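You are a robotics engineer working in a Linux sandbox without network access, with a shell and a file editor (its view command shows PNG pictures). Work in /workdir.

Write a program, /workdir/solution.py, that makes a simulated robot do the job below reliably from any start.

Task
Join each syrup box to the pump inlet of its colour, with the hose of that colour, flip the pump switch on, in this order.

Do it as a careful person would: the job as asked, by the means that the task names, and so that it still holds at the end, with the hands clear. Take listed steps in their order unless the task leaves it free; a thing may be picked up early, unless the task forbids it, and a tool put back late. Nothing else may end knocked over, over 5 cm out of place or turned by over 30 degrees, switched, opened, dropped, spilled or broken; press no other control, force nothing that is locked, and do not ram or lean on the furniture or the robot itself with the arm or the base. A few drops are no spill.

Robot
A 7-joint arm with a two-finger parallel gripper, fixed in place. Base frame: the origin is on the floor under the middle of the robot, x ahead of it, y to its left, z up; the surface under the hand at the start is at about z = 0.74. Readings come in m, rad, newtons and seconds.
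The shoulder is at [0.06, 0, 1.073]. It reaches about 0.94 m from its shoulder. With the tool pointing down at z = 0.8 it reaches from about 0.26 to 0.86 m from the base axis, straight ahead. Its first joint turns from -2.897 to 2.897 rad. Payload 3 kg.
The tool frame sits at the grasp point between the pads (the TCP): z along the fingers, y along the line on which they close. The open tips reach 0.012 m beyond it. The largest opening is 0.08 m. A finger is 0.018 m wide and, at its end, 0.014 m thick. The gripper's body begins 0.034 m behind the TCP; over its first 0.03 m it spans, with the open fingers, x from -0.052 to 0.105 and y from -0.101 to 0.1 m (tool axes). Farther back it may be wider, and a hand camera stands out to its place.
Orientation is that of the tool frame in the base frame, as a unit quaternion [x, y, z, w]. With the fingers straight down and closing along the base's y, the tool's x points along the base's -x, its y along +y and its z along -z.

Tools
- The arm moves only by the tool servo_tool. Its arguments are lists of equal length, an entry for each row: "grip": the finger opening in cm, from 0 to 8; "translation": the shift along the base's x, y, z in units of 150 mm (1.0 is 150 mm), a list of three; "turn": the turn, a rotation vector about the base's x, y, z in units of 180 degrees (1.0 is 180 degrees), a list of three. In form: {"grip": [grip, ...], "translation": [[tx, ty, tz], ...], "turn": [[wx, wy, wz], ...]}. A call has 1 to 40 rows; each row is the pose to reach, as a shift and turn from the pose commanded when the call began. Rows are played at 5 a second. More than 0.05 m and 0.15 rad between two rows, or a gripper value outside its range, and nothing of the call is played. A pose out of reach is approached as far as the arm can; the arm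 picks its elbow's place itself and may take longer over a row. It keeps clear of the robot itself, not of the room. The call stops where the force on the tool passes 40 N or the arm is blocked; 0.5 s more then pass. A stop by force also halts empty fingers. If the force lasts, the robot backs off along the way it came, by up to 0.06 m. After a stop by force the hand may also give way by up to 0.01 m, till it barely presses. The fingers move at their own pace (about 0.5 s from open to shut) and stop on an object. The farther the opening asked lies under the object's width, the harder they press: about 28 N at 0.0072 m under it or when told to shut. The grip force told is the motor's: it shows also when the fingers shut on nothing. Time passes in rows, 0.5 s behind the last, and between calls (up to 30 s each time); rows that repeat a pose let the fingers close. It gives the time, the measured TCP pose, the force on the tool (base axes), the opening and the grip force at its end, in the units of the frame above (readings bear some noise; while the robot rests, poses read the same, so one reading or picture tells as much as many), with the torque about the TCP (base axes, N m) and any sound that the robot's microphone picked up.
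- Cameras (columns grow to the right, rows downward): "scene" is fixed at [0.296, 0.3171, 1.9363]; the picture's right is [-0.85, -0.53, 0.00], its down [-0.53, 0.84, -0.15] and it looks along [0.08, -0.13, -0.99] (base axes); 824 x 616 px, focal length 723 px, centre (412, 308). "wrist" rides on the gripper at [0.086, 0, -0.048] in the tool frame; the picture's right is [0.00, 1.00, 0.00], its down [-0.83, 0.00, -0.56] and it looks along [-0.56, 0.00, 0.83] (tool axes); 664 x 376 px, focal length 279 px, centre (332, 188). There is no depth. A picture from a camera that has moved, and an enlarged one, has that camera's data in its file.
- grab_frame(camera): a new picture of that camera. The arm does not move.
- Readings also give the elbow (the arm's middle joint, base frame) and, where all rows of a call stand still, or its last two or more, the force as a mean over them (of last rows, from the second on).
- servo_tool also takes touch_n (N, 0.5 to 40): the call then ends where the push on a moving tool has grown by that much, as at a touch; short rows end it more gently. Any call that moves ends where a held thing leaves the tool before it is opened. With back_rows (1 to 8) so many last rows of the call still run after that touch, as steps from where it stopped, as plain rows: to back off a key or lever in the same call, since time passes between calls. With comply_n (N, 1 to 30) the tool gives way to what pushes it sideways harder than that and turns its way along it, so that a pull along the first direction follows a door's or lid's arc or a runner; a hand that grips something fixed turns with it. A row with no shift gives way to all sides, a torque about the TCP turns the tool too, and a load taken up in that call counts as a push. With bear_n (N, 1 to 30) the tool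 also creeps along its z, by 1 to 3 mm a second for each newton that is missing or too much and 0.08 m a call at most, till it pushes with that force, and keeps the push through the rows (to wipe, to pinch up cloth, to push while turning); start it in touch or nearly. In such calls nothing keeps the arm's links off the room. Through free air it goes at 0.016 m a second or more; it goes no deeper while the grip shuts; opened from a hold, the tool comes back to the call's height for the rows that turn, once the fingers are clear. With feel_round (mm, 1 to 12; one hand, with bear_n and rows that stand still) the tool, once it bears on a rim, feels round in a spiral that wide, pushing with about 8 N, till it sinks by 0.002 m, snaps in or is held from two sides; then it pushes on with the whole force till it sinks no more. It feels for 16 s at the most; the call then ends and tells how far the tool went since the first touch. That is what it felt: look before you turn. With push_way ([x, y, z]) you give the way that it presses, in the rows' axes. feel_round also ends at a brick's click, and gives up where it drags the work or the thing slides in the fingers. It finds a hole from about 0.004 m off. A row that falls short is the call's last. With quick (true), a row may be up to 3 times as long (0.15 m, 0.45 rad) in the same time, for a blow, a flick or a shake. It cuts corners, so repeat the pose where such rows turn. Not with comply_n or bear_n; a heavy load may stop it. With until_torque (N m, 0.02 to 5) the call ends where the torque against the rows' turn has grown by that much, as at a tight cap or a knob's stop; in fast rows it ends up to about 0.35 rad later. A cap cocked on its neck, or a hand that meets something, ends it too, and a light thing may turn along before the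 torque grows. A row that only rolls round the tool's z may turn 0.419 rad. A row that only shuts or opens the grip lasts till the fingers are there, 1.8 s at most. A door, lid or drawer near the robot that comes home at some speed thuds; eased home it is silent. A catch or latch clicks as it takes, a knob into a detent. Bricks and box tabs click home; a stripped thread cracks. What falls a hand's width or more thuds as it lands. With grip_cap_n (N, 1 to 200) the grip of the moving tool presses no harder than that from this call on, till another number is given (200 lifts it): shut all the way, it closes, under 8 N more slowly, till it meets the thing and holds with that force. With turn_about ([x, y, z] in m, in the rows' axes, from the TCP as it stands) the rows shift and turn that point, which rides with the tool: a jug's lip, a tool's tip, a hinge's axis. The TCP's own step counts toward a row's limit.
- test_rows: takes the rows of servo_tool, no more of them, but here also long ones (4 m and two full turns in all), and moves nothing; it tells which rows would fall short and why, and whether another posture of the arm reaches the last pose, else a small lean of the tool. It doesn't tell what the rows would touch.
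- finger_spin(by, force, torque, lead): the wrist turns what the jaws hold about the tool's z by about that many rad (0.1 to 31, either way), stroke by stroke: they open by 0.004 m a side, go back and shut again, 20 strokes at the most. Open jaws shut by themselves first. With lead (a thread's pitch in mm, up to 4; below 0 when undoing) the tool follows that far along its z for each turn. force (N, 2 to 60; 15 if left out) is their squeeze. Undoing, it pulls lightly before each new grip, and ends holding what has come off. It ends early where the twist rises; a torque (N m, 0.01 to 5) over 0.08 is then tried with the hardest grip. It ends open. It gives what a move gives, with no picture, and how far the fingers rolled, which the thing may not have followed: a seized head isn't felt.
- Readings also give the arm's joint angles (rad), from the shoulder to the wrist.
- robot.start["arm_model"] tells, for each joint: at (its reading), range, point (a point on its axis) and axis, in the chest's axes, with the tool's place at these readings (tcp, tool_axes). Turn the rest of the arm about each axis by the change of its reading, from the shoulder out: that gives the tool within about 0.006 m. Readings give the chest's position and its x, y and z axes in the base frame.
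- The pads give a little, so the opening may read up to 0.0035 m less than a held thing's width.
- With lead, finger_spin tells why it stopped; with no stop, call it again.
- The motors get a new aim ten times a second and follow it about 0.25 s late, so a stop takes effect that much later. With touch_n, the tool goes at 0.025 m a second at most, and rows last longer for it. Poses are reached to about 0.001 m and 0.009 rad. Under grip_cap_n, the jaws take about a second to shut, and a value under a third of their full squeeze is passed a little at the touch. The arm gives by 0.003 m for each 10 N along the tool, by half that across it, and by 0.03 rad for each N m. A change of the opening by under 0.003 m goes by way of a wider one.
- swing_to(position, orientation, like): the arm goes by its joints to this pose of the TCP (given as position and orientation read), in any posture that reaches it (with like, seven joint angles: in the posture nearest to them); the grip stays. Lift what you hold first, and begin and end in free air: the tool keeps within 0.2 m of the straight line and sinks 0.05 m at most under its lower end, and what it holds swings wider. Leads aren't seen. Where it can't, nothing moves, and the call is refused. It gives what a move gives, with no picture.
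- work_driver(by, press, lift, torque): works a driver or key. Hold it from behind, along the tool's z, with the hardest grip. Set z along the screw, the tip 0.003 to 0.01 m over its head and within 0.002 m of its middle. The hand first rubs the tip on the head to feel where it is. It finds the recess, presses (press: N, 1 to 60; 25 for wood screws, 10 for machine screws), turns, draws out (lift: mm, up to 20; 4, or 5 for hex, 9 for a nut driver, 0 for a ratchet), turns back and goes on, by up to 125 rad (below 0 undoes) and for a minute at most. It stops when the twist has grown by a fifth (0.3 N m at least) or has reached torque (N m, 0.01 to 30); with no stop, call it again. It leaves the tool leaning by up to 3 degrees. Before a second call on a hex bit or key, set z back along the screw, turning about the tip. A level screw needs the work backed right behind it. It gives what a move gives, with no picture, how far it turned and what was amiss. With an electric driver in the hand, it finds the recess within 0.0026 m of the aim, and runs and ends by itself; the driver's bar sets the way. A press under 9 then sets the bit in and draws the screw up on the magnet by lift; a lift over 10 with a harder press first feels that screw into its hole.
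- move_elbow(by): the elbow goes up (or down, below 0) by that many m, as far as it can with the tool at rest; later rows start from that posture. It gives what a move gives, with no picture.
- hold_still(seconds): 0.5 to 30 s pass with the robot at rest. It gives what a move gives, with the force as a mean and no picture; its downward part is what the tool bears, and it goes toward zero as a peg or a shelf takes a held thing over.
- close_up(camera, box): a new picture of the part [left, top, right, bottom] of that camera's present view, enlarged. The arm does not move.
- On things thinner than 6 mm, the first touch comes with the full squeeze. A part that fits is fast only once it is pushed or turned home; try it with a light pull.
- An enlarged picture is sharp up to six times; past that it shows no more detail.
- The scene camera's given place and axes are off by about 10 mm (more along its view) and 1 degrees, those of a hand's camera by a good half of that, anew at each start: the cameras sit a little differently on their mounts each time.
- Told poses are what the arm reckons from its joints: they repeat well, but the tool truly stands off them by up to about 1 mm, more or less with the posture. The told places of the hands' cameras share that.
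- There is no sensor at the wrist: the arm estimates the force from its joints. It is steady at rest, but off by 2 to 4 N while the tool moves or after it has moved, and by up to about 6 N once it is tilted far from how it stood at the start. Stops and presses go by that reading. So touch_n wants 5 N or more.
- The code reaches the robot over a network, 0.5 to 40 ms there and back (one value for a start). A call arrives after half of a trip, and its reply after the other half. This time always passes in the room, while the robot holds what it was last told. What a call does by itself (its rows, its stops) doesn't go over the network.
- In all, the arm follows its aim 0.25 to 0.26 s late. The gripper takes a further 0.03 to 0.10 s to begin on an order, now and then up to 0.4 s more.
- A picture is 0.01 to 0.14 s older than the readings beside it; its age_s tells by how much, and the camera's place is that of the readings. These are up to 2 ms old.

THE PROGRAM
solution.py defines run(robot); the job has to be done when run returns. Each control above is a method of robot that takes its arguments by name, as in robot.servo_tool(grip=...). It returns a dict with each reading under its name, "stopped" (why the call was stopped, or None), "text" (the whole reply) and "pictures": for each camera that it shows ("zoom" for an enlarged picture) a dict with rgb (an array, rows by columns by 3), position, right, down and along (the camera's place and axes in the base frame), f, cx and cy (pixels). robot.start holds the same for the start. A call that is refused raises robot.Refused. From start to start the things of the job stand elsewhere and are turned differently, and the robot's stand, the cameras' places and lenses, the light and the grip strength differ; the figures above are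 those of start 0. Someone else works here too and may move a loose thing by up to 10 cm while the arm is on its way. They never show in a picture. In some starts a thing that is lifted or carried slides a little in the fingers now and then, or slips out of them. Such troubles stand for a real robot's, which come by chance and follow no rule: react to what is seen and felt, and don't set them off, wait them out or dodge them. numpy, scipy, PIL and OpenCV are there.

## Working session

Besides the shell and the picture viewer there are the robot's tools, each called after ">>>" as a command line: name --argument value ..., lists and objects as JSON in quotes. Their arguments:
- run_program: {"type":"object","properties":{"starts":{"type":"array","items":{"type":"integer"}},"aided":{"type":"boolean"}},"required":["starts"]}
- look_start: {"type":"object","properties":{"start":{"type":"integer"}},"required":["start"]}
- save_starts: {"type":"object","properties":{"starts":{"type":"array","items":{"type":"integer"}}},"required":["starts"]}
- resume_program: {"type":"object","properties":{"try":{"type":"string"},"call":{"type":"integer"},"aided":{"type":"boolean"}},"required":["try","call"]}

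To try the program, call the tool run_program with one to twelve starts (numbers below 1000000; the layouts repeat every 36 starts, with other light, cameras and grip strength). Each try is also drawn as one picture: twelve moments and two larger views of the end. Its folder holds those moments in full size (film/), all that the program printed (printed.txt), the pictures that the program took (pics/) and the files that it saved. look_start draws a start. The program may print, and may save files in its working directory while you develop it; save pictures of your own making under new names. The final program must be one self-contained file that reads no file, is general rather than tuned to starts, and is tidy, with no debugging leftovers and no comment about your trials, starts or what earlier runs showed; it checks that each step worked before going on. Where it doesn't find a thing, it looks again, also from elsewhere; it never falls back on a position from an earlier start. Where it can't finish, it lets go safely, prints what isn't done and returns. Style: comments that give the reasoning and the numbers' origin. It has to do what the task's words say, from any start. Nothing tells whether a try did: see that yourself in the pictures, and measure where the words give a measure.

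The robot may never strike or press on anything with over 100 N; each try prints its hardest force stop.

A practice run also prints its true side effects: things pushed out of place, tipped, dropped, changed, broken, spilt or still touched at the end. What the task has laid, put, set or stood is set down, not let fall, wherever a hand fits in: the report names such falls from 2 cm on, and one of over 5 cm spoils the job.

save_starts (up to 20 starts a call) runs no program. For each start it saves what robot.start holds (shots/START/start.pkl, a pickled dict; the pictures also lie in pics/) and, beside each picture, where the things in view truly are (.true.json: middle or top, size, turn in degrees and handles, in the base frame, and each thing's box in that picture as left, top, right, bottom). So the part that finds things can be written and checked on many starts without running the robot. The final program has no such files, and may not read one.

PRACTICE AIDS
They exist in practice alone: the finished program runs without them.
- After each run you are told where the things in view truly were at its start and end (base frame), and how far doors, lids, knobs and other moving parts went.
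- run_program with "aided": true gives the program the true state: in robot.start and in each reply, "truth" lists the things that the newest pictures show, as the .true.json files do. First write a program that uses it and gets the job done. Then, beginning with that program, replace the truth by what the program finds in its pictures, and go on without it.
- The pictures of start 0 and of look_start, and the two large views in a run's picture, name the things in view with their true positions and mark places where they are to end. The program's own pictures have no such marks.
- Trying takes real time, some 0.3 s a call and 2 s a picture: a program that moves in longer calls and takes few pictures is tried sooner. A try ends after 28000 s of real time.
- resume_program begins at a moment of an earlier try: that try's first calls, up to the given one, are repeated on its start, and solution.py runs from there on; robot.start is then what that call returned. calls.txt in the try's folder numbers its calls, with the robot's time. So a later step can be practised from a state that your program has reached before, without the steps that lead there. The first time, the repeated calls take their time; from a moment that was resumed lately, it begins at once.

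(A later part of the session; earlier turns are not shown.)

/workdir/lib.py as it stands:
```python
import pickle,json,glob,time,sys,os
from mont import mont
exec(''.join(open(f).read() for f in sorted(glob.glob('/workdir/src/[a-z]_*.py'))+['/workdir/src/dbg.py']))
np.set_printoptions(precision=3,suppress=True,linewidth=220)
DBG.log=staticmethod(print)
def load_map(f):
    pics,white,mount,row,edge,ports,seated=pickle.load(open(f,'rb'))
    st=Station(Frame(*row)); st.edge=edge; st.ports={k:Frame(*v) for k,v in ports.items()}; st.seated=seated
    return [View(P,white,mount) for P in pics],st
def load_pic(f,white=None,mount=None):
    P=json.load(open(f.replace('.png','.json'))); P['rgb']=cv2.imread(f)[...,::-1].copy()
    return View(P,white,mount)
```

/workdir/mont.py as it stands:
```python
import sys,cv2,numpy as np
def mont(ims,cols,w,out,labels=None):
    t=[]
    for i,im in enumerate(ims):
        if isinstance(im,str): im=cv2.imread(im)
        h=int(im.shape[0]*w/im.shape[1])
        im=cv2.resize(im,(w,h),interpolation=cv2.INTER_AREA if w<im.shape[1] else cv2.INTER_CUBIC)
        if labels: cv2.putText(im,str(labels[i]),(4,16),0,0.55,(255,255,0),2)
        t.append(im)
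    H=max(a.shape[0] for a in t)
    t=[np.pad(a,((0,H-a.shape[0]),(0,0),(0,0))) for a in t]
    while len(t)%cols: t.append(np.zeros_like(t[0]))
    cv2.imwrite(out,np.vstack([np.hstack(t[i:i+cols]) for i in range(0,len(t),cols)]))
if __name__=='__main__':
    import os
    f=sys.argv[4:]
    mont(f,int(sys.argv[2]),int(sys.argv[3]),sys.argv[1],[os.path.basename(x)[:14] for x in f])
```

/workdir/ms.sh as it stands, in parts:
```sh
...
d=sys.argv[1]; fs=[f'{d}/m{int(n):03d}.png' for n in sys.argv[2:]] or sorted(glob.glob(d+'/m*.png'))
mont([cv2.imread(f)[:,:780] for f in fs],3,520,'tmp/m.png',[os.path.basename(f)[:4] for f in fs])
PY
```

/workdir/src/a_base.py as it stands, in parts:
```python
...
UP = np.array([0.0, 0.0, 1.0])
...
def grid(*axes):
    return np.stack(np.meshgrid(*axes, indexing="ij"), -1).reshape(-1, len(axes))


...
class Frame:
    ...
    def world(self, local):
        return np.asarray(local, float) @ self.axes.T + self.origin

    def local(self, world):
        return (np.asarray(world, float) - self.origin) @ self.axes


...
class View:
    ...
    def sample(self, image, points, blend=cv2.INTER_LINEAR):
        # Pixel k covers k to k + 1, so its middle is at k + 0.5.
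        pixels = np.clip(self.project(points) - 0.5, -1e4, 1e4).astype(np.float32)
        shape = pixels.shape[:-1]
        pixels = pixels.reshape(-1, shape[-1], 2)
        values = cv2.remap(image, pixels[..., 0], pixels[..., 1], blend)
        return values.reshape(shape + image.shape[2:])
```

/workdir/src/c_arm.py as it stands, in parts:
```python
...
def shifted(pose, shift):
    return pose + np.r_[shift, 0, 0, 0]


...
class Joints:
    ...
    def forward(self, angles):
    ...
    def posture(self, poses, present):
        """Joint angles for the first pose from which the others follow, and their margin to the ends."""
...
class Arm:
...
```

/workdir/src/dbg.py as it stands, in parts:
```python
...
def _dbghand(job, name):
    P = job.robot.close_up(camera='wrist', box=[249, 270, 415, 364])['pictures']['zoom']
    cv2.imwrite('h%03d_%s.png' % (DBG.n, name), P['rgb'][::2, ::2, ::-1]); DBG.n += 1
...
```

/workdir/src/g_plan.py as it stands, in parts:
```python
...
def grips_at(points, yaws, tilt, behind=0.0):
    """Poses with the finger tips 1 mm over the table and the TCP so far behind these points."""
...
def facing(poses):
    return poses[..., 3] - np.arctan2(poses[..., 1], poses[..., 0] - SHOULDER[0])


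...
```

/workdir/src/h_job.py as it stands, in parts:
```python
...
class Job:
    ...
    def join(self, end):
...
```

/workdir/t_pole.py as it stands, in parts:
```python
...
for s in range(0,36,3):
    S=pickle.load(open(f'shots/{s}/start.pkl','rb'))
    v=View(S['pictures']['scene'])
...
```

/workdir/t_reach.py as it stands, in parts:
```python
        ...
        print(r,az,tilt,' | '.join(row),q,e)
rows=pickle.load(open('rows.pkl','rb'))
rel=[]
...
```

```bash
cd /workdir && cat > t_lay2.py <<'E'
from lib import *
rows=pickle.load(open('rows.pkl','rb'))
ims=[]
for s in range(36):
    o,y=rows[s]; y=np.round(y/(np.pi/4))*np.pi/4
    F=Frame(o,y)
    S=pickle.load(open(f'shots/{s}/start.pkl','rb'))
    v=View(S['pictures']['scene'])
    pts=F.world(grid(0.02-np.arange(145)/500,0.68-np.arange(620)/500,[0.748])).reshape(145,620,3)
    im=np.clip(v.sample(v.image,pts)[...,::-1]*200,0,255).astype(np.uint8).copy()
    b=F.local([0.06,0,0])
    cv2.putText(im,'%d u%.2f v%.2f'%(s,b[0],b[1]),(4,140),0,0.45,(0,255,255),1)
    ims.append(im)
mont(ims,3,620,'tmp/m.png')
E
python3 t_lay2.py
```

```text
(no output)
```

View /workdir/tmp/m.png

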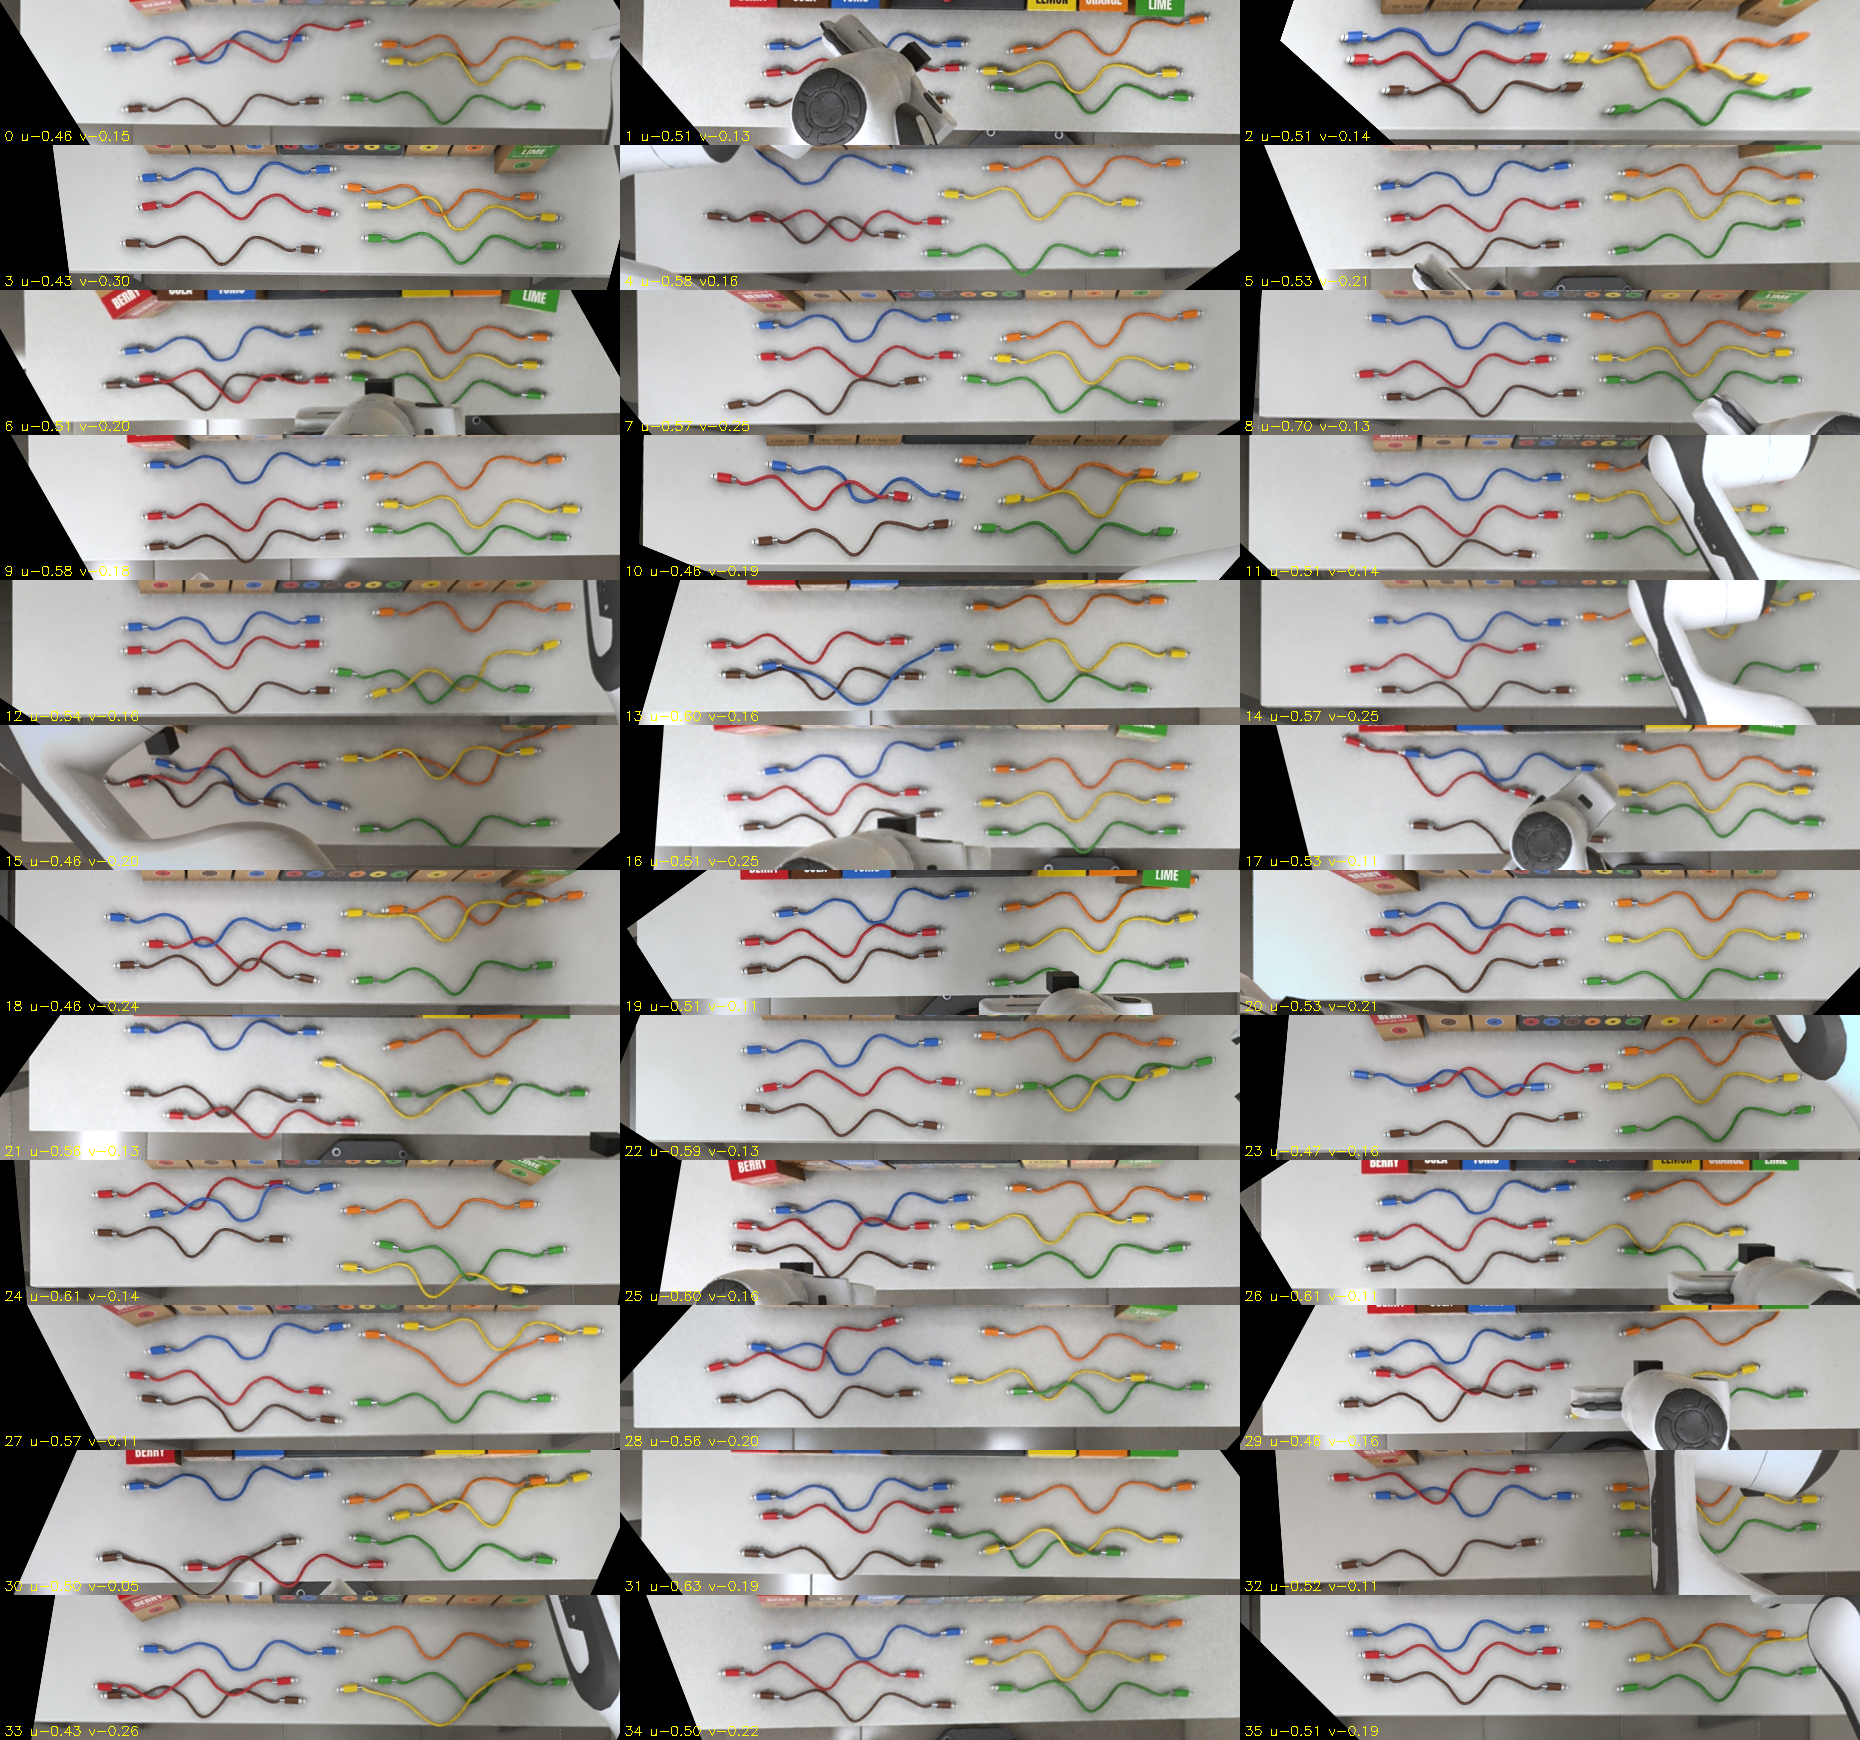

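```bash
cd /workdir && tail -8 runs/017_start0/log.txt | cut -c1-200; cat > t_r2.py <<'E'
from lib import *
rows=pickle.load(open('rows.pkl','rb'))
class R: start=pickle.load(open('shots/33/start.pkl','rb'))
arm=Arm(R)
for s in range(0,36):
    o,y=rows[s]; y=np.round(y/(np.pi/4))*np.pi/4
    F=Frame(o,y); out=[]
    for (u,v,yaw) in ((-0.13,0.19,-90),(-0.13,0.19,-76),(-0.13,0.19,-65),(-0.18,0.1,-76),(-0.18,0.1,-65),(-0.13,-0.19,90)):
        p=grips_at(F.world([u,v,0.748]),y+np.radians(yaw),np.radians(20),0.0125)
        q,m=arm.joints.posture([shifted(p,0.1*UP),p],arm.angles)
        out.append('%4.0f m%5.2f q3%5.1f q5%5.1f'%(np.degrees(facing(p)),m,q[2],q[4]))
    print(s,' | '.join(out))
E
python3 t_r2.py
```

```text
  t136.7 [0.4967, -0.0215, 0.7928] [-0.5, 28.8, -0.1] F [-8.9, 1.3, 1.1] w 0.0147 q [0.8, 0.5, -0.7, 2.5, 2.5, 0.2, -2.2]  snap 
  t137.4 [0.4967, -0.0215, 0.7928] [-0.5, 28.8, -0.2] F [0.7, 0.5, -0.1] w 0.0147 q [0.8, 0.5, -0.7, 2.5, 2.5, 0.2, -2.2]   
  t138.3 [0.4967, -0.0216, 0.7928] [-0.5, 28.8, -0.2] F [0.8, 0.4, 0.3] w 0.0228 q [0.8, 0.5, -0.7, 2.5, 2.5, 0.2, -2.2]   
  t139.6 [0.4887, -0.021, 0.8328] [-0.5, 28.8, -0.2] F [1.6, -0.4, 0.2] w 0.0228 q [0.8, 0.3, -0.7, 2.5, 2.4, 0.1, -2.2]   
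SEATED ('yellow', 'box')
  t141.7 [0.4886, -0.0208, 0.9398] [-0.5, 28.7, -0.2] F [1.5, 0.1, -0.5] w 0.0258 q [2.1, 0.4, -1.9, 2.7, 1.5, 0.3, -1.2]   
swing 1.6 [-0.3 -0.1  0.   2.3 -0.1  1.4 -0.2] margin 0.76
  t143.7 [0.5064, -0.0034, 0.8924] [19.0, 14.8, 2.7] F [-11.9, 1.4, 7.2] w 0.0246 q [1.6, 0.1, -1.5, 2.7, 0.8, 0.3, -1.0] the force on the tool passed its limit at 50 N (the readings are from after  
0 -137 m 0.28 q3 -1.4 q5  1.0 | -123 m 0.25 q3 -1.2 q5  0.6 | -112 m 0.25 q3 -1.1 q5  0.3 | -119 m 0.25 q3 -1.4 q5  0.5 | -109 m 0.28 q3 -1.4 q5  0.4 |   99 m 0.20 q3  0.0 q5  0.7
1 -131 m-0.14 q3 -0.9 q5  0.2 | -117 m 0.00 q3 -0.9 q5  0.1 | -106 m 0.12 q3 -0.9 q5  0.0 | -112 m 0.07 q3  1.8 q5  0.1 | -101 m 0.15 q3  1.8 q5  0.1 |  101 m 0.36 q3  0.0 q5  0.6
2 -132 m-0.16 q3 -0.8 q5  0.2 | -118 m-0.02 q3 -0.8 q5  0.1 | -108 m 0.10 q3 -0.8 q5  0.0 | -114 m 0.03 q3 -1.2 q5  0.1 | -103 m 0.12 q3  1.9 q5  0.1 |   99 m 0.35 q3  0.0 q5  0.6
3 -149 m 0.03 q3 -1.4 q5  1.1 | -135 m 0.24 q3 -1.4 q5  1.0 | -125 m 0.29 q3 -1.2 q5  0.7 | -135 m 0.19 q3 -1.3 q5  0.8 | -124 m 0.26 q3 -1.2 q5  0.6 |   72 m 0.12 q3  0.5 q5 -2.6
4  -96 m 0.25 q3 -1.1 q5  0.0 |  -82 m 0.24 q3 -1.0 q5 -0.3 |  -71 m 0.24 q3 -0.8 q5 -0.6 |  -70 m 0.26 q3 -1.5 q5 -0.6 |  -59 m 0.12 q3 -0.1 q5 -1.0 |  129 m 1.02 q3  0.1 q5  0.3
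5 -136 m-0.18 q3 -0.8 q5  0.3 | -122 m-0.04 q3 -0.7 q5  0.1 | -111 m 0.07 q3 -0.7 q5  0.0 | -118 m-0.03 q3 -1.0 q5  0.1 | -108 m 0.07 q3 -1.0 q5  0.0 |   90 m 0.37 q3  0.0 q5  0.7
6 -137 m 0.26 q3 -1.4 q5  1.0 | -123 m 0.24 q3 -1.1 q5  0.6 | -112 m 0.25 q3 -1.0 q5  0.3 | -120 m 0.25 q3 -1.2 q5  0.5 | -109 m 0.26 q3 -1.2 q5  0.3 |   90 m 0.31 q3  0.0 q5  0.7
7 -136 m 0.16 q3 -1.3 q5  0.9 | -122 m 0.28 q3 -1.1 q5  0.7 | -111 m 0.24 q3 -0.8 q5  0.3 | -119 m 0.24 q3 -1.1 q5  0.5 | -108 m 0.25 q3 -1.0 q5  0.2 |   84 m 0.48 q3  0.0 q5  0.7
8 -121 m 0.27 q3 -1.1 q5  0.7 | -107 m 0.24 q3 -0.7 q5  0.2 |  -96 m 0.25 q3 -0.5 q5 -0.1 | -101 m 0.25 q3 -0.7 q5  0.1 |  -91 m 0.25 q3 -0.6 q5 -0.2 |   97 m 0.97 q3  0.1 q5  0.5
9 -131 m-0.02 q3 -0.9 q5  0.4 | -117 m 0.11 q3 -0.8 q5  0.2 | -106 m 0.22 q3 -0.8 q5  0.1 | -113 m 0.09 q3 -0.9 q5  0.1 | -102 m 0.21 q3 -0.9 q5  0.1 |   92 m 0.53 q3  0.0 q5  0.6
10 -140 m 0.26 q3 -1.4 q5  1.1 | -126 m 0.24 q3 -1.2 q5  0.7 | -115 m 0.25 q3 -1.1 q5  0.4 | -123 m 0.26 q3 -1.3 q5  0.6 | -113 m 0.25 q3 -1.3 q5  0.4 |   92 m 0.17 q3  0.0 q5  0.7
11 -132 m-0.16 q3 -0.8 q5  0.2 | -118 m-0.02 q3 -0.8 q5  0.1 | -108 m 0.10 q3 -0.8 q5  0.0 | -114 m 0.03 q3 -1.2 q5  0.1 | -103 m 0.12 q3  1.9 q5  0.1 |   99 m 0.35 q3  0.0 q5  0.6
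12 -131 m 0.27 q3 -1.3 q5  0.9 | -118 m 0.24 q3 -1.0 q5  0.5 | -107 m 0.25 q3 -0.9 q5  0.2 | -113 m 0.26 q3 -1.2 q5  0.4 | -102 m 0.26 q3 -1.2 q5  0.2 |   96 m 0.43 q3  0.0 q5  0.6
13 -128 m 0.27 q3 -1.2 q5  0.8 | -114 m 0.24 q3 -0.9 q5  0.4 | -103 m 0.25 q3 -0.7 q5  0.1 | -109 m 0.25 q3 -1.0 q5  0.3 |  -98 m 0.25 q3 -0.9 q5  0.0 |   95 m 0.61 q3  0.1 q5  0.6
14 -136 m-0.09 q3 -0.9 q5  0.4 | -123 m 0.03 q3 -0.7 q5  0.3 | -112 m 0.14 q3 -0.7 q5  0.2 | -120 m-0.03 q3 -0.8 q5  0.1 | -109 m 0.08 q3 -0.8 q5  0.0 |   83 m 0.47 q3  0.0 q5  0.7
15 -141 m 0.24 q3 -1.4 q5  1.1 | -127 m 0.24 q3 -1.2 q5  0.7 | -116 m 0.25 q3 -1.1 q5  0.4 | -124 m 0.26 q3 -1.3 q5  0.6 | -114 m 0.25 q3 -1.3 q5  0.4 |   90 m 0.16 q3  0.0 q5  0.7
16 -140 m 0.16 q3 -1.4 q5  1.0 | -126 m 0.28 q3 -1.2 q5  0.8 | -115 m 0.24 q3 -0.9 q5  0.4 | -124 m 0.25 q3 -1.2 q5  0.6 | -113 m 0.26 q3 -1.1 q5  0.4 |   83 m 0.30 q3  0.0 q5  0.8
17 -128 m 0.24 q3 -1.2 q5  0.7 | -114 m 0.25 q3 -1.1 q5  0.4 | -103 m 0.25 q3 -1.0 q5  0.1 | -108 m 0.25 q3 -1.3 q5  0.3 |  -97 m 0.26 q3 -1.3 q5  0.1 |  104 m 0.45 q3  0.0 q5  0.6
18 -143 m 0.16 q3 -1.4 q5  1.1 | -130 m 0.28 q3 -1.3 q5  0.8 | -119 m 0.24 q3 -1.0 q5  0.5 | -128 m 0.26 q3 -1.3 q5  0.7 | -117 m 0.25 q3 -1.2 q5  0.5 |   84 m 0.15 q3  0.0 q5  0.8
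19 -129 m 0.24 q3 -1.3 q5  0.7 | -116 m 0.25 q3 -1.1 q5  0.4 | -105 m 0.25 q3 -1.0 q5  0.2 | -110 m 0.26 q3 -1.4 q5  0.3 |  -99 m 0.40 q3 -1.4 q5  0.9 |  104 m 0.38 q3  0.0 q5  0.6
20 -136 m-0.18 q3 -0.8 q5  0.3 | -122 m-0.04 q3 -0.7 q5  0.1 | -111 m 0.07 q3 -0.7 q5  0.0 | -118 m-0.03 q3 -1.0 q5  0.1 | -108 m 0.07 q3 -1.0 q5  0.0 |   90 m 0.37 q3  0.0 q5  0.7
21 -128 m 0.29 q3 -1.2 q5  0.8 | -114 m 0.25 q3 -1.0 q5  0.4 | -103 m 0.25 q3 -0.9 q5  0.1 | -109 m 0.26 q3 -1.2 q5  0.3 |  -98 m 0.26 q3 -1.1 q5  0.1 |  100 m 0.51 q3  0.0 q5  0.6
22 -125 m 0.08 q3 -0.9 q5  0.4 | -112 m 0.21 q3 -0.9 q5  0.3 | -101 m 0.25 q3 -0.7 q5  0.1 | -106 m 0.21 q3 -1.0 q5  0.2 |  -95 m 0.25 q3 -1.0 q5 -0.0 |   99 m 0.62 q3  0.1 q5  0.5
23 -137 m 0.28 q3 -1.4 q5  1.0 | -123 m 0.25 q3 -1.2 q5  0.6 | -112 m 0.26 q3 -1.1 q5  0.4 | -119 m 0.25 q3 -1.4 q5  0.5 | -108 m 0.28 q3 -1.4 q5  0.3 |   98 m 0.21 q3  0.0 q5  0.7
24 -126 m 0.28 q3 -1.2 q5  0.7 | -112 m 0.24 q3 -0.9 q5  0.3 | -101 m 0.25 q3 -0.7 q5  0.1 | -107 m 0.25 q3 -1.0 q5  0.2 |  -96 m 0.25 q3 -0.9 q5 -0.0 |   97 m 0.66 q3  0.1 q5  0.5
25 -128 m 0.27 q3 -1.2 q5  0.8 | -114 m 0.24 q3 -0.9 q5  0.4 | -103 m 0.25 q3 -0.7 q5  0.1 | -109 m 0.25 q3 -1.0 q5  0.3 |  -98 m 0.25 q3 -0.9 q5  0.0 |   95 m 0.61 q3  0.1 q5  0.6
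26 -123 m 0.33 q3 -1.2 q5  0.8 | -109 m 0.24 q3 -0.9 q5  0.3 |  -98 m 0.25 q3 -0.7 q5  0.0 | -103 m 0.25 q3 -1.0 q5  0.2 |  -93 m 0.25 q3 -0.9 q5 -0.1 |  101 m 0.69 q3  0.1 q5  0.5
27 -126 m 0.24 q3 -1.2 q5  0.6 | -112 m 0.25 q3 -1.0 q5  0.3 | -101 m 0.25 q3 -0.8 q5  0.1 | -106 m 0.26 q3 -1.2 q5  0.2 |  -96 m 0.26 q3 -1.1 q5  0.0 |  102 m 0.55 q3  0.0 q5  0.6
28 -133 m 0.26 q3 -1.3 q5  1.0 | -119 m 0.23 q3 -1.0 q5  0.5 | -108 m 0.24 q3 -0.8 q5  0.2 | -116 m 0.25 q3 -1.1 q5  0.4 | -105 m 0.25 q3 -1.0 q5  0.2 |   90 m 0.46 q3  0.0 q5  0.7
29 -138 m 0.27 q3 -1.4 q5  1.0 | -124 m 0.25 q3 -1.2 q5  0.6 | -113 m 0.26 q3 -1.1 q5  0.4 | -120 m 0.25 q3 -1.4 q5  0.6 | -110 m 0.28 q3 -1.4 q5  0.6 |   97 m 0.19 q3  0.0 q5  0.7
30 -124 m 0.25 q3 -1.3 q5  0.6 | -110 m 0.26 q3 -1.2 q5  0.3 |  -99 m 0.26 q3 -1.2 q5  0.1 | -103 m 0.28 q3 -1.5 q5  0.7 |  -92 m 0.20 q3  1.5 q5 -0.0 |  112 m 0.44 q3  0.0 q5  0.5
31 -128 m 0.17 q3 -1.1 q5  0.7 | -114 m 0.27 q3 -0.9 q5  0.4 | -103 m 0.24 q3 -0.7 q5  0.1 | -110 m 0.20 q3 -0.9 q5  0.2 |  -99 m 0.25 q3 -0.8 q5  0.0 |   91 m 0.69 q3  0.1 q5  0.6
32 -129 m 0.24 q3 -1.2 q5  0.7 | -115 m 0.25 q3 -1.1 q5  0.4 | -104 m 0.25 q3 -1.0 q5  0.2 | -109 m 0.25 q3 -1.3 q5  0.3 |  -98 m 0.26 q3 -1.4 q5  0.1 |  103 m 0.41 q3  0.0 q5  0.6
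33 -147 m 0.10 q3 -1.4 q5  1.0 | -133 m 0.27 q3 -1.3 q5  0.9 | -122 m 0.24 q3 -1.1 q5  0.6 | -132 m 0.16 q3 -1.3 q5  0.7 | -122 m 0.24 q3 -1.3 q5  0.5 |   79 m 0.07 q3  0.1 q5  0.9
34 -139 m 0.22 q3 -1.4 q5  1.1 | -125 m 0.32 q3 -1.2 q5  0.8 | -114 m 0.24 q3 -1.0 q5  0.4 | -122 m 0.25 q3 -1.2 q5  0.6 | -111 m 0.25 q3 -1.2 q5  0.3 |   87 m 0.28 q3 -0.0 q5  0.7
35 -136 m 0.27 q3 -1.4 q5  1.0 | -122 m 0.24 q3 -1.1 q5  0.6 | -111 m 0.25 q3 -1.0 q5  0.3 | -119 m 0.25 q3 -1.2 q5  0.5 | -108 m 0.26 q3 -1.2 q5  0.3 |   92 m 0.32 q3  0.0 q5  0.7
```

```bash
cd /workdir && grep -h '^aim\|^fit' runs/01[3-7]*/log.txt | cut -c1-120; python3 - <<'E'
from lib import *
class R: start=pickle.load(open('shots/0/start.pkl','rb'))
arm=Arm(R); J=arm.joints
a=np.array([2.1, 0.4, -1.9, 2.7, 1.5, 0.3, -1.2]); e=np.array([-0.3,-0.1,0,2.3,-0.1,1.4,-0.2])
print(J.forward(a)[0])
for f in np.linspace(0,1,9): print(f, J.forward(a+(e-a)*f)[0])
E
grep -n 'swing_to\|servo' runs/017_start0/calls.txt | tail -2; python3 mont.py tmp/m.png 4 330 runs/017_start33/h00[2367]*.png runs/017_start33/h03[0145]*.png
```

```text
fit red [0.3681 0.3585 0.7507] [-84.1  -2.8] bias -0.94 n [54, 52] agree 53.0
aim ('red', 'inlet') 35 [ 0.1 -0.   0.1] 36
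fit blue [0.3948 0.2217 0.7497] [-63.7  -3.8] bias -0.92 n [55, 53] agree 53.5
aim ('blue', 'inlet') 37 [ 0.  -0.1  0.2] 40
fit brown [0.3353 0.2118 0.7477] [-86.1  -2.7] agree 35.5
aim ('brown', 'inlet') 41 [-0.4 -0.3 -0.1] 35
fit green [0.3419 0.1235 0.7473] [88.  -1.7] agree 43.0
aim ('green', 'inlet') 41 [-0.2 -0.8  0.1] 38
fit yellow [ 0.4108 -0.3054  0.7477] [-91.1  -0.7] agree 38.0
aim ('yellow', 'box') 60 [ 1.7  0.7 -0.5] 47
fit brown [0.3306 0.3415 0.7486] [-91.5  -4. ] agree 40.0
aim ('brown', 'inlet') 41 [ 0.  -0.2  0.5] 42
fit red [0.3674 0.3577 0.7494] [-83.4   1.8] agree 39.5
aim ('red', 'inlet') 33 [ 0.1 -0.2  0.5] 35
fit yellow [0.3554 0.2248 0.7485] [97.5 -2.2] agree 44.0
aim ('yellow', 'inlet') 49 [-0.5  0.   0.6] 50
fit green [0.371  0.1633 0.748 ] [85.6 -2.2] agree 43.5
aim ('green', 'inlet') 44 [-0.4 -0.5  0.7] 39
fit blue [0.3958 0.4952 0.7491] [82.6 -2.8] agree 41.5
aim ('blue', 'box') 50 [ 1.   0.3 -0. ] 43
fit brown [0.4284 0.4874 0.7502] [ 3.2 -5.4] agree 29.5
aim ('brown', 'inlet') 37 [-0.1 -0.1  0.8] 33
fit red [0.3508 0.6042 0.7481] [86.6 -2.4] agree 36.5
aim ('red', 'box') 60 [ 1.7 -0.2 -0.1] 62
[0.507 0.005 0.952]
0.0 [0.507 0.005 0.952]
0.125 [0.509 0.011 0.911]
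0.25 [0.503 0.018 0.883]
0.375 [0.495 0.024 0.872]
0.5 [0.487 0.02  0.88 ]
0.625 [0.479 0.003 0.901]
0.75 [ 0.47  -0.03   0.932]
0.875 [ 0.456 -0.077  0.969]
1.0 [ 0.434 -0.136  1.013]
122:122 141.7 s servo_tool
123:123 143.7 s swing_to
```

View /workdir/tmp/m.png

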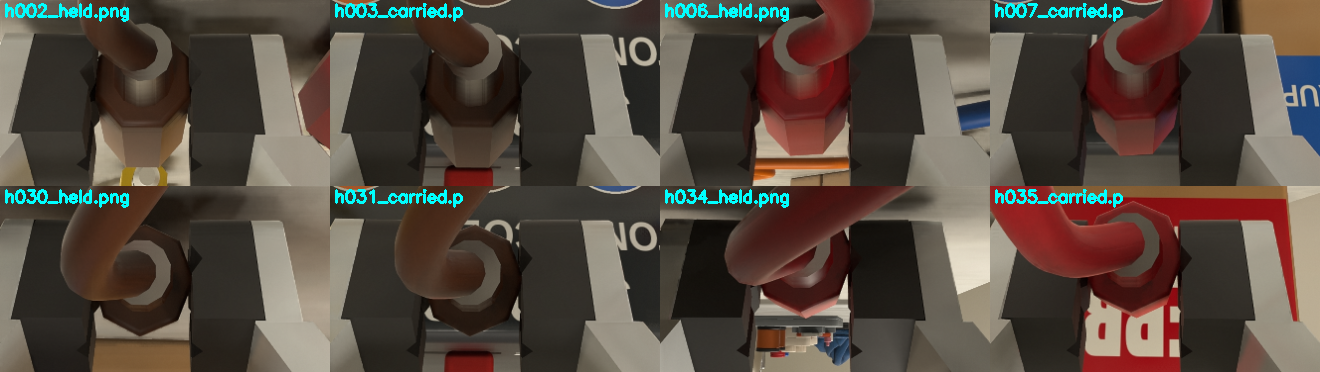

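```bash
cd /workdir && grep -h -A9 '^aim' runs/017_start33/log.txt | cut -c1-140 | sed 's/ q \[[^]]*\]//' | head -48; cp -r src tmp/src_v2
```

```text
aim ('brown', 'inlet') 41 [ 0.  -0.2  0.5] 42
  t64.5 [0.4787, 0.2698, 0.7924] [0.3, 20.0, -0.1] F [0.7, -1.5, 1.9] w 0.0148   
  t66.5 [0.4843, 0.2697, 0.7905] [0.4, 19.3, -0.2] F [-1.6, -0.6, -0.3] w 0.0148 stopped in row 7: t
  t67.2 [0.484, 0.2703, 0.7912] [0.5, 19.7, 0.1] F [-4.5, -1.6, -0.5] w 0.0148   
  t67.9 [0.4842, 0.2703, 0.7912] [0.6, 19.6, 0.1] F [-8.6, -1.8, -1.0] w 0.0148   
  t68.7 [0.489, 0.2701, 0.7913] [0.3, 19.7, -0.1] F [-1.9, -0.2, -1.2] w 0.0148   
  t69.4 [0.4905, 0.2699, 0.7911] [0.2, 19.8, -0.0] F [-4.2, -2.0, -0.8] w 0.0148   
  t70.1 [0.4915, 0.2701, 0.7913] [0.2, 19.8, -0.0] F [-8.0, -2.5, -0.3] w 0.0148   
  t70.8 [0.4923, 0.2702, 0.7912] [0.2, 19.7, -0.0] F [-11.2, -3.0, -1.3] w 0.0148   
  t71.6 [0.4953, 0.2701, 0.7913] [0.2, 19.8, -0.0] F [-9.3, -2.8, -2.2] w 0.0148  snap 
--
aim ('red', 'inlet') 33 [ 0.1 -0.2  0.5] 35
  t99.1 [0.4793, 0.3499, 0.7925] [0.4, 20.0, 0.2] F [0.3, -3.2, 1.5] w 0.0148   
  t101.0 [0.4896, 0.3503, 0.792] [0.4, 19.8, 0.2] F [-2.6, -3.5, -0.9] w 0.0148   
  t101.8 [0.4909, 0.3502, 0.7919] [0.4, 19.8, 0.2] F [-5.2, -4.1, -1.1] w 0.0148   
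  t102.5 [0.4919, 0.3502, 0.7919] [0.4, 19.7, 0.2] F [-7.7, -4.8, -0.5] w 0.0148   
  t103.2 [0.493, 0.3504, 0.7921] [0.5, 19.7, 0.1] F [-10.1, -4.6, 0.0] w 0.0148   
  t103.9 [0.4953, 0.35, 0.792] [0.6, 19.7, 0.1] F [-9.3, -1.6, -0.2] w 0.0148   
  t104.6 [0.4975, 0.35, 0.7922] [0.5, 19.7, 0.1] F [-10.9, -2.4, 0.6] w 0.0148  snap 
  t105.4 [0.4975, 0.35, 0.7922] [0.5, 19.6, 0.1] F [-1.5, -1.8, 1.7] w 0.0148   
  t106.3 [0.4976, 0.3501, 0.7923] [0.5, 19.6, 0.1] F [-0.4, -2.0, 2.5] w 0.0226   
--
aim ('yellow', 'inlet') 49 [-0.5  0.   0.6] 50
  t137.2 [0.4795, 0.1901, 0.7923] [0.3, 19.8, -0.1] F [0.6, -1.9, 0.9] w 0.0148   
  t139.1 [0.4898, 0.1902, 0.7923] [0.2, 19.6, -0.3] F [-1.4, -0.4, -1.3] w 0.0148   
  t139.8 [0.4916, 0.1901, 0.7922] [0.2, 19.6, -0.3] F [-3.2, -1.1, -0.6] w 0.0148   
  t140.6 [0.4923, 0.1898, 0.7921] [0.3, 19.5, -0.2] F [-4.8, -0.9, -0.3] w 0.0148   
  t141.3 [0.4932, 0.1902, 0.7921] [0.3, 19.6, -0.2] F [-8.0, -1.2, 2.6] w 0.0148   
  t142.0 [0.4957, 0.1901, 0.7922] [0.2, 19.5, -0.3] F [-7.5, -2.2, 1.3] w 0.0148   
  t142.7 [0.4977, 0.1901, 0.7922] [0.3, 19.5, -0.2] F [-7.7, -1.8, -0.4] w 0.0148  snap 
  t143.4 [0.4977, 0.1901, 0.7922] [0.2, 19.5, -0.2] F [0.1, -2.4, 1.0] w 0.0148   
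  t144.4 [0.4978, 0.1902, 0.7922] [0.2, 19.6, -0.2] F [1.1, -2.3, 1.1] w 0.0226   
--
aim ('green', 'inlet') 44 [-0.4 -0.5  0.7] 39
  t171.7 [0.4807, 0.1497, 0.793] [0.3, 20.2, -0.1] F [1.7, -1.7, 1.9] w 0.0148   
  t173.6 [0.4909, 0.1496, 0.7924] [0.3, 20.0, -0.2] F [-2.6, -1.6, -0.5] w 0.0148   
  t174.3 [0.4925, 0.1494, 0.7921] [0.3, 20.0, -0.2] F [-5.1, -1.4, -1.0] w 0.0148   
  t175.0 [0.4937, 0.1496, 0.792] [0.4, 19.9, -0.2] F [-7.9, -2.4, 0.7] w 0.0148   
  t175.8 [0.4946, 0.1497, 0.7921] [0.4, 20.0, -0.2] F [-10.7, -2.2, 2.7] w 0.0148   
  t176.5 [0.4971, 0.1498, 0.7921] [0.3, 20.0, -0.2] F [-9.5, -1.4, 2.9] w 0.0148   
  t177.2 [0.4992, 0.1497, 0.7921] [0.3, 20.0, -0.2] F [-9.4, -1.2, 2.7] w 0.0148  snap 
  t177.9 [0.4992, 0.1497, 0.792] [0.3, 20.0, -0.1] F [-0.4, -0.5, 1.8] w 0.0148   
  t178.8 [0.4991, 0.1497, 0.7919] [0.3, 20.0, -0.1] F [-0.4, -0.9, 1.4] w 0.0229   
--
aim ('blue', 'box') 50 [ 1.   0.3 -0. ] 43
  t262.8 [0.481, 0.4218, 0.7924] [0.5, 28.7, 0.2] F [0.4, -1.8, 1.1] w 0.0144   
  t264.7 [0.4905, 0.4214, 0.7926] [0.4, 28.6, 0.1] F [-5.3, -2.3, -0.2] w 0.0144   
  t265.4 [0.4914, 0.4213, 0.7926] [0.5, 28.6, 0.1] F [-8.6, -2.4, 0.1] w 0.0144   
```

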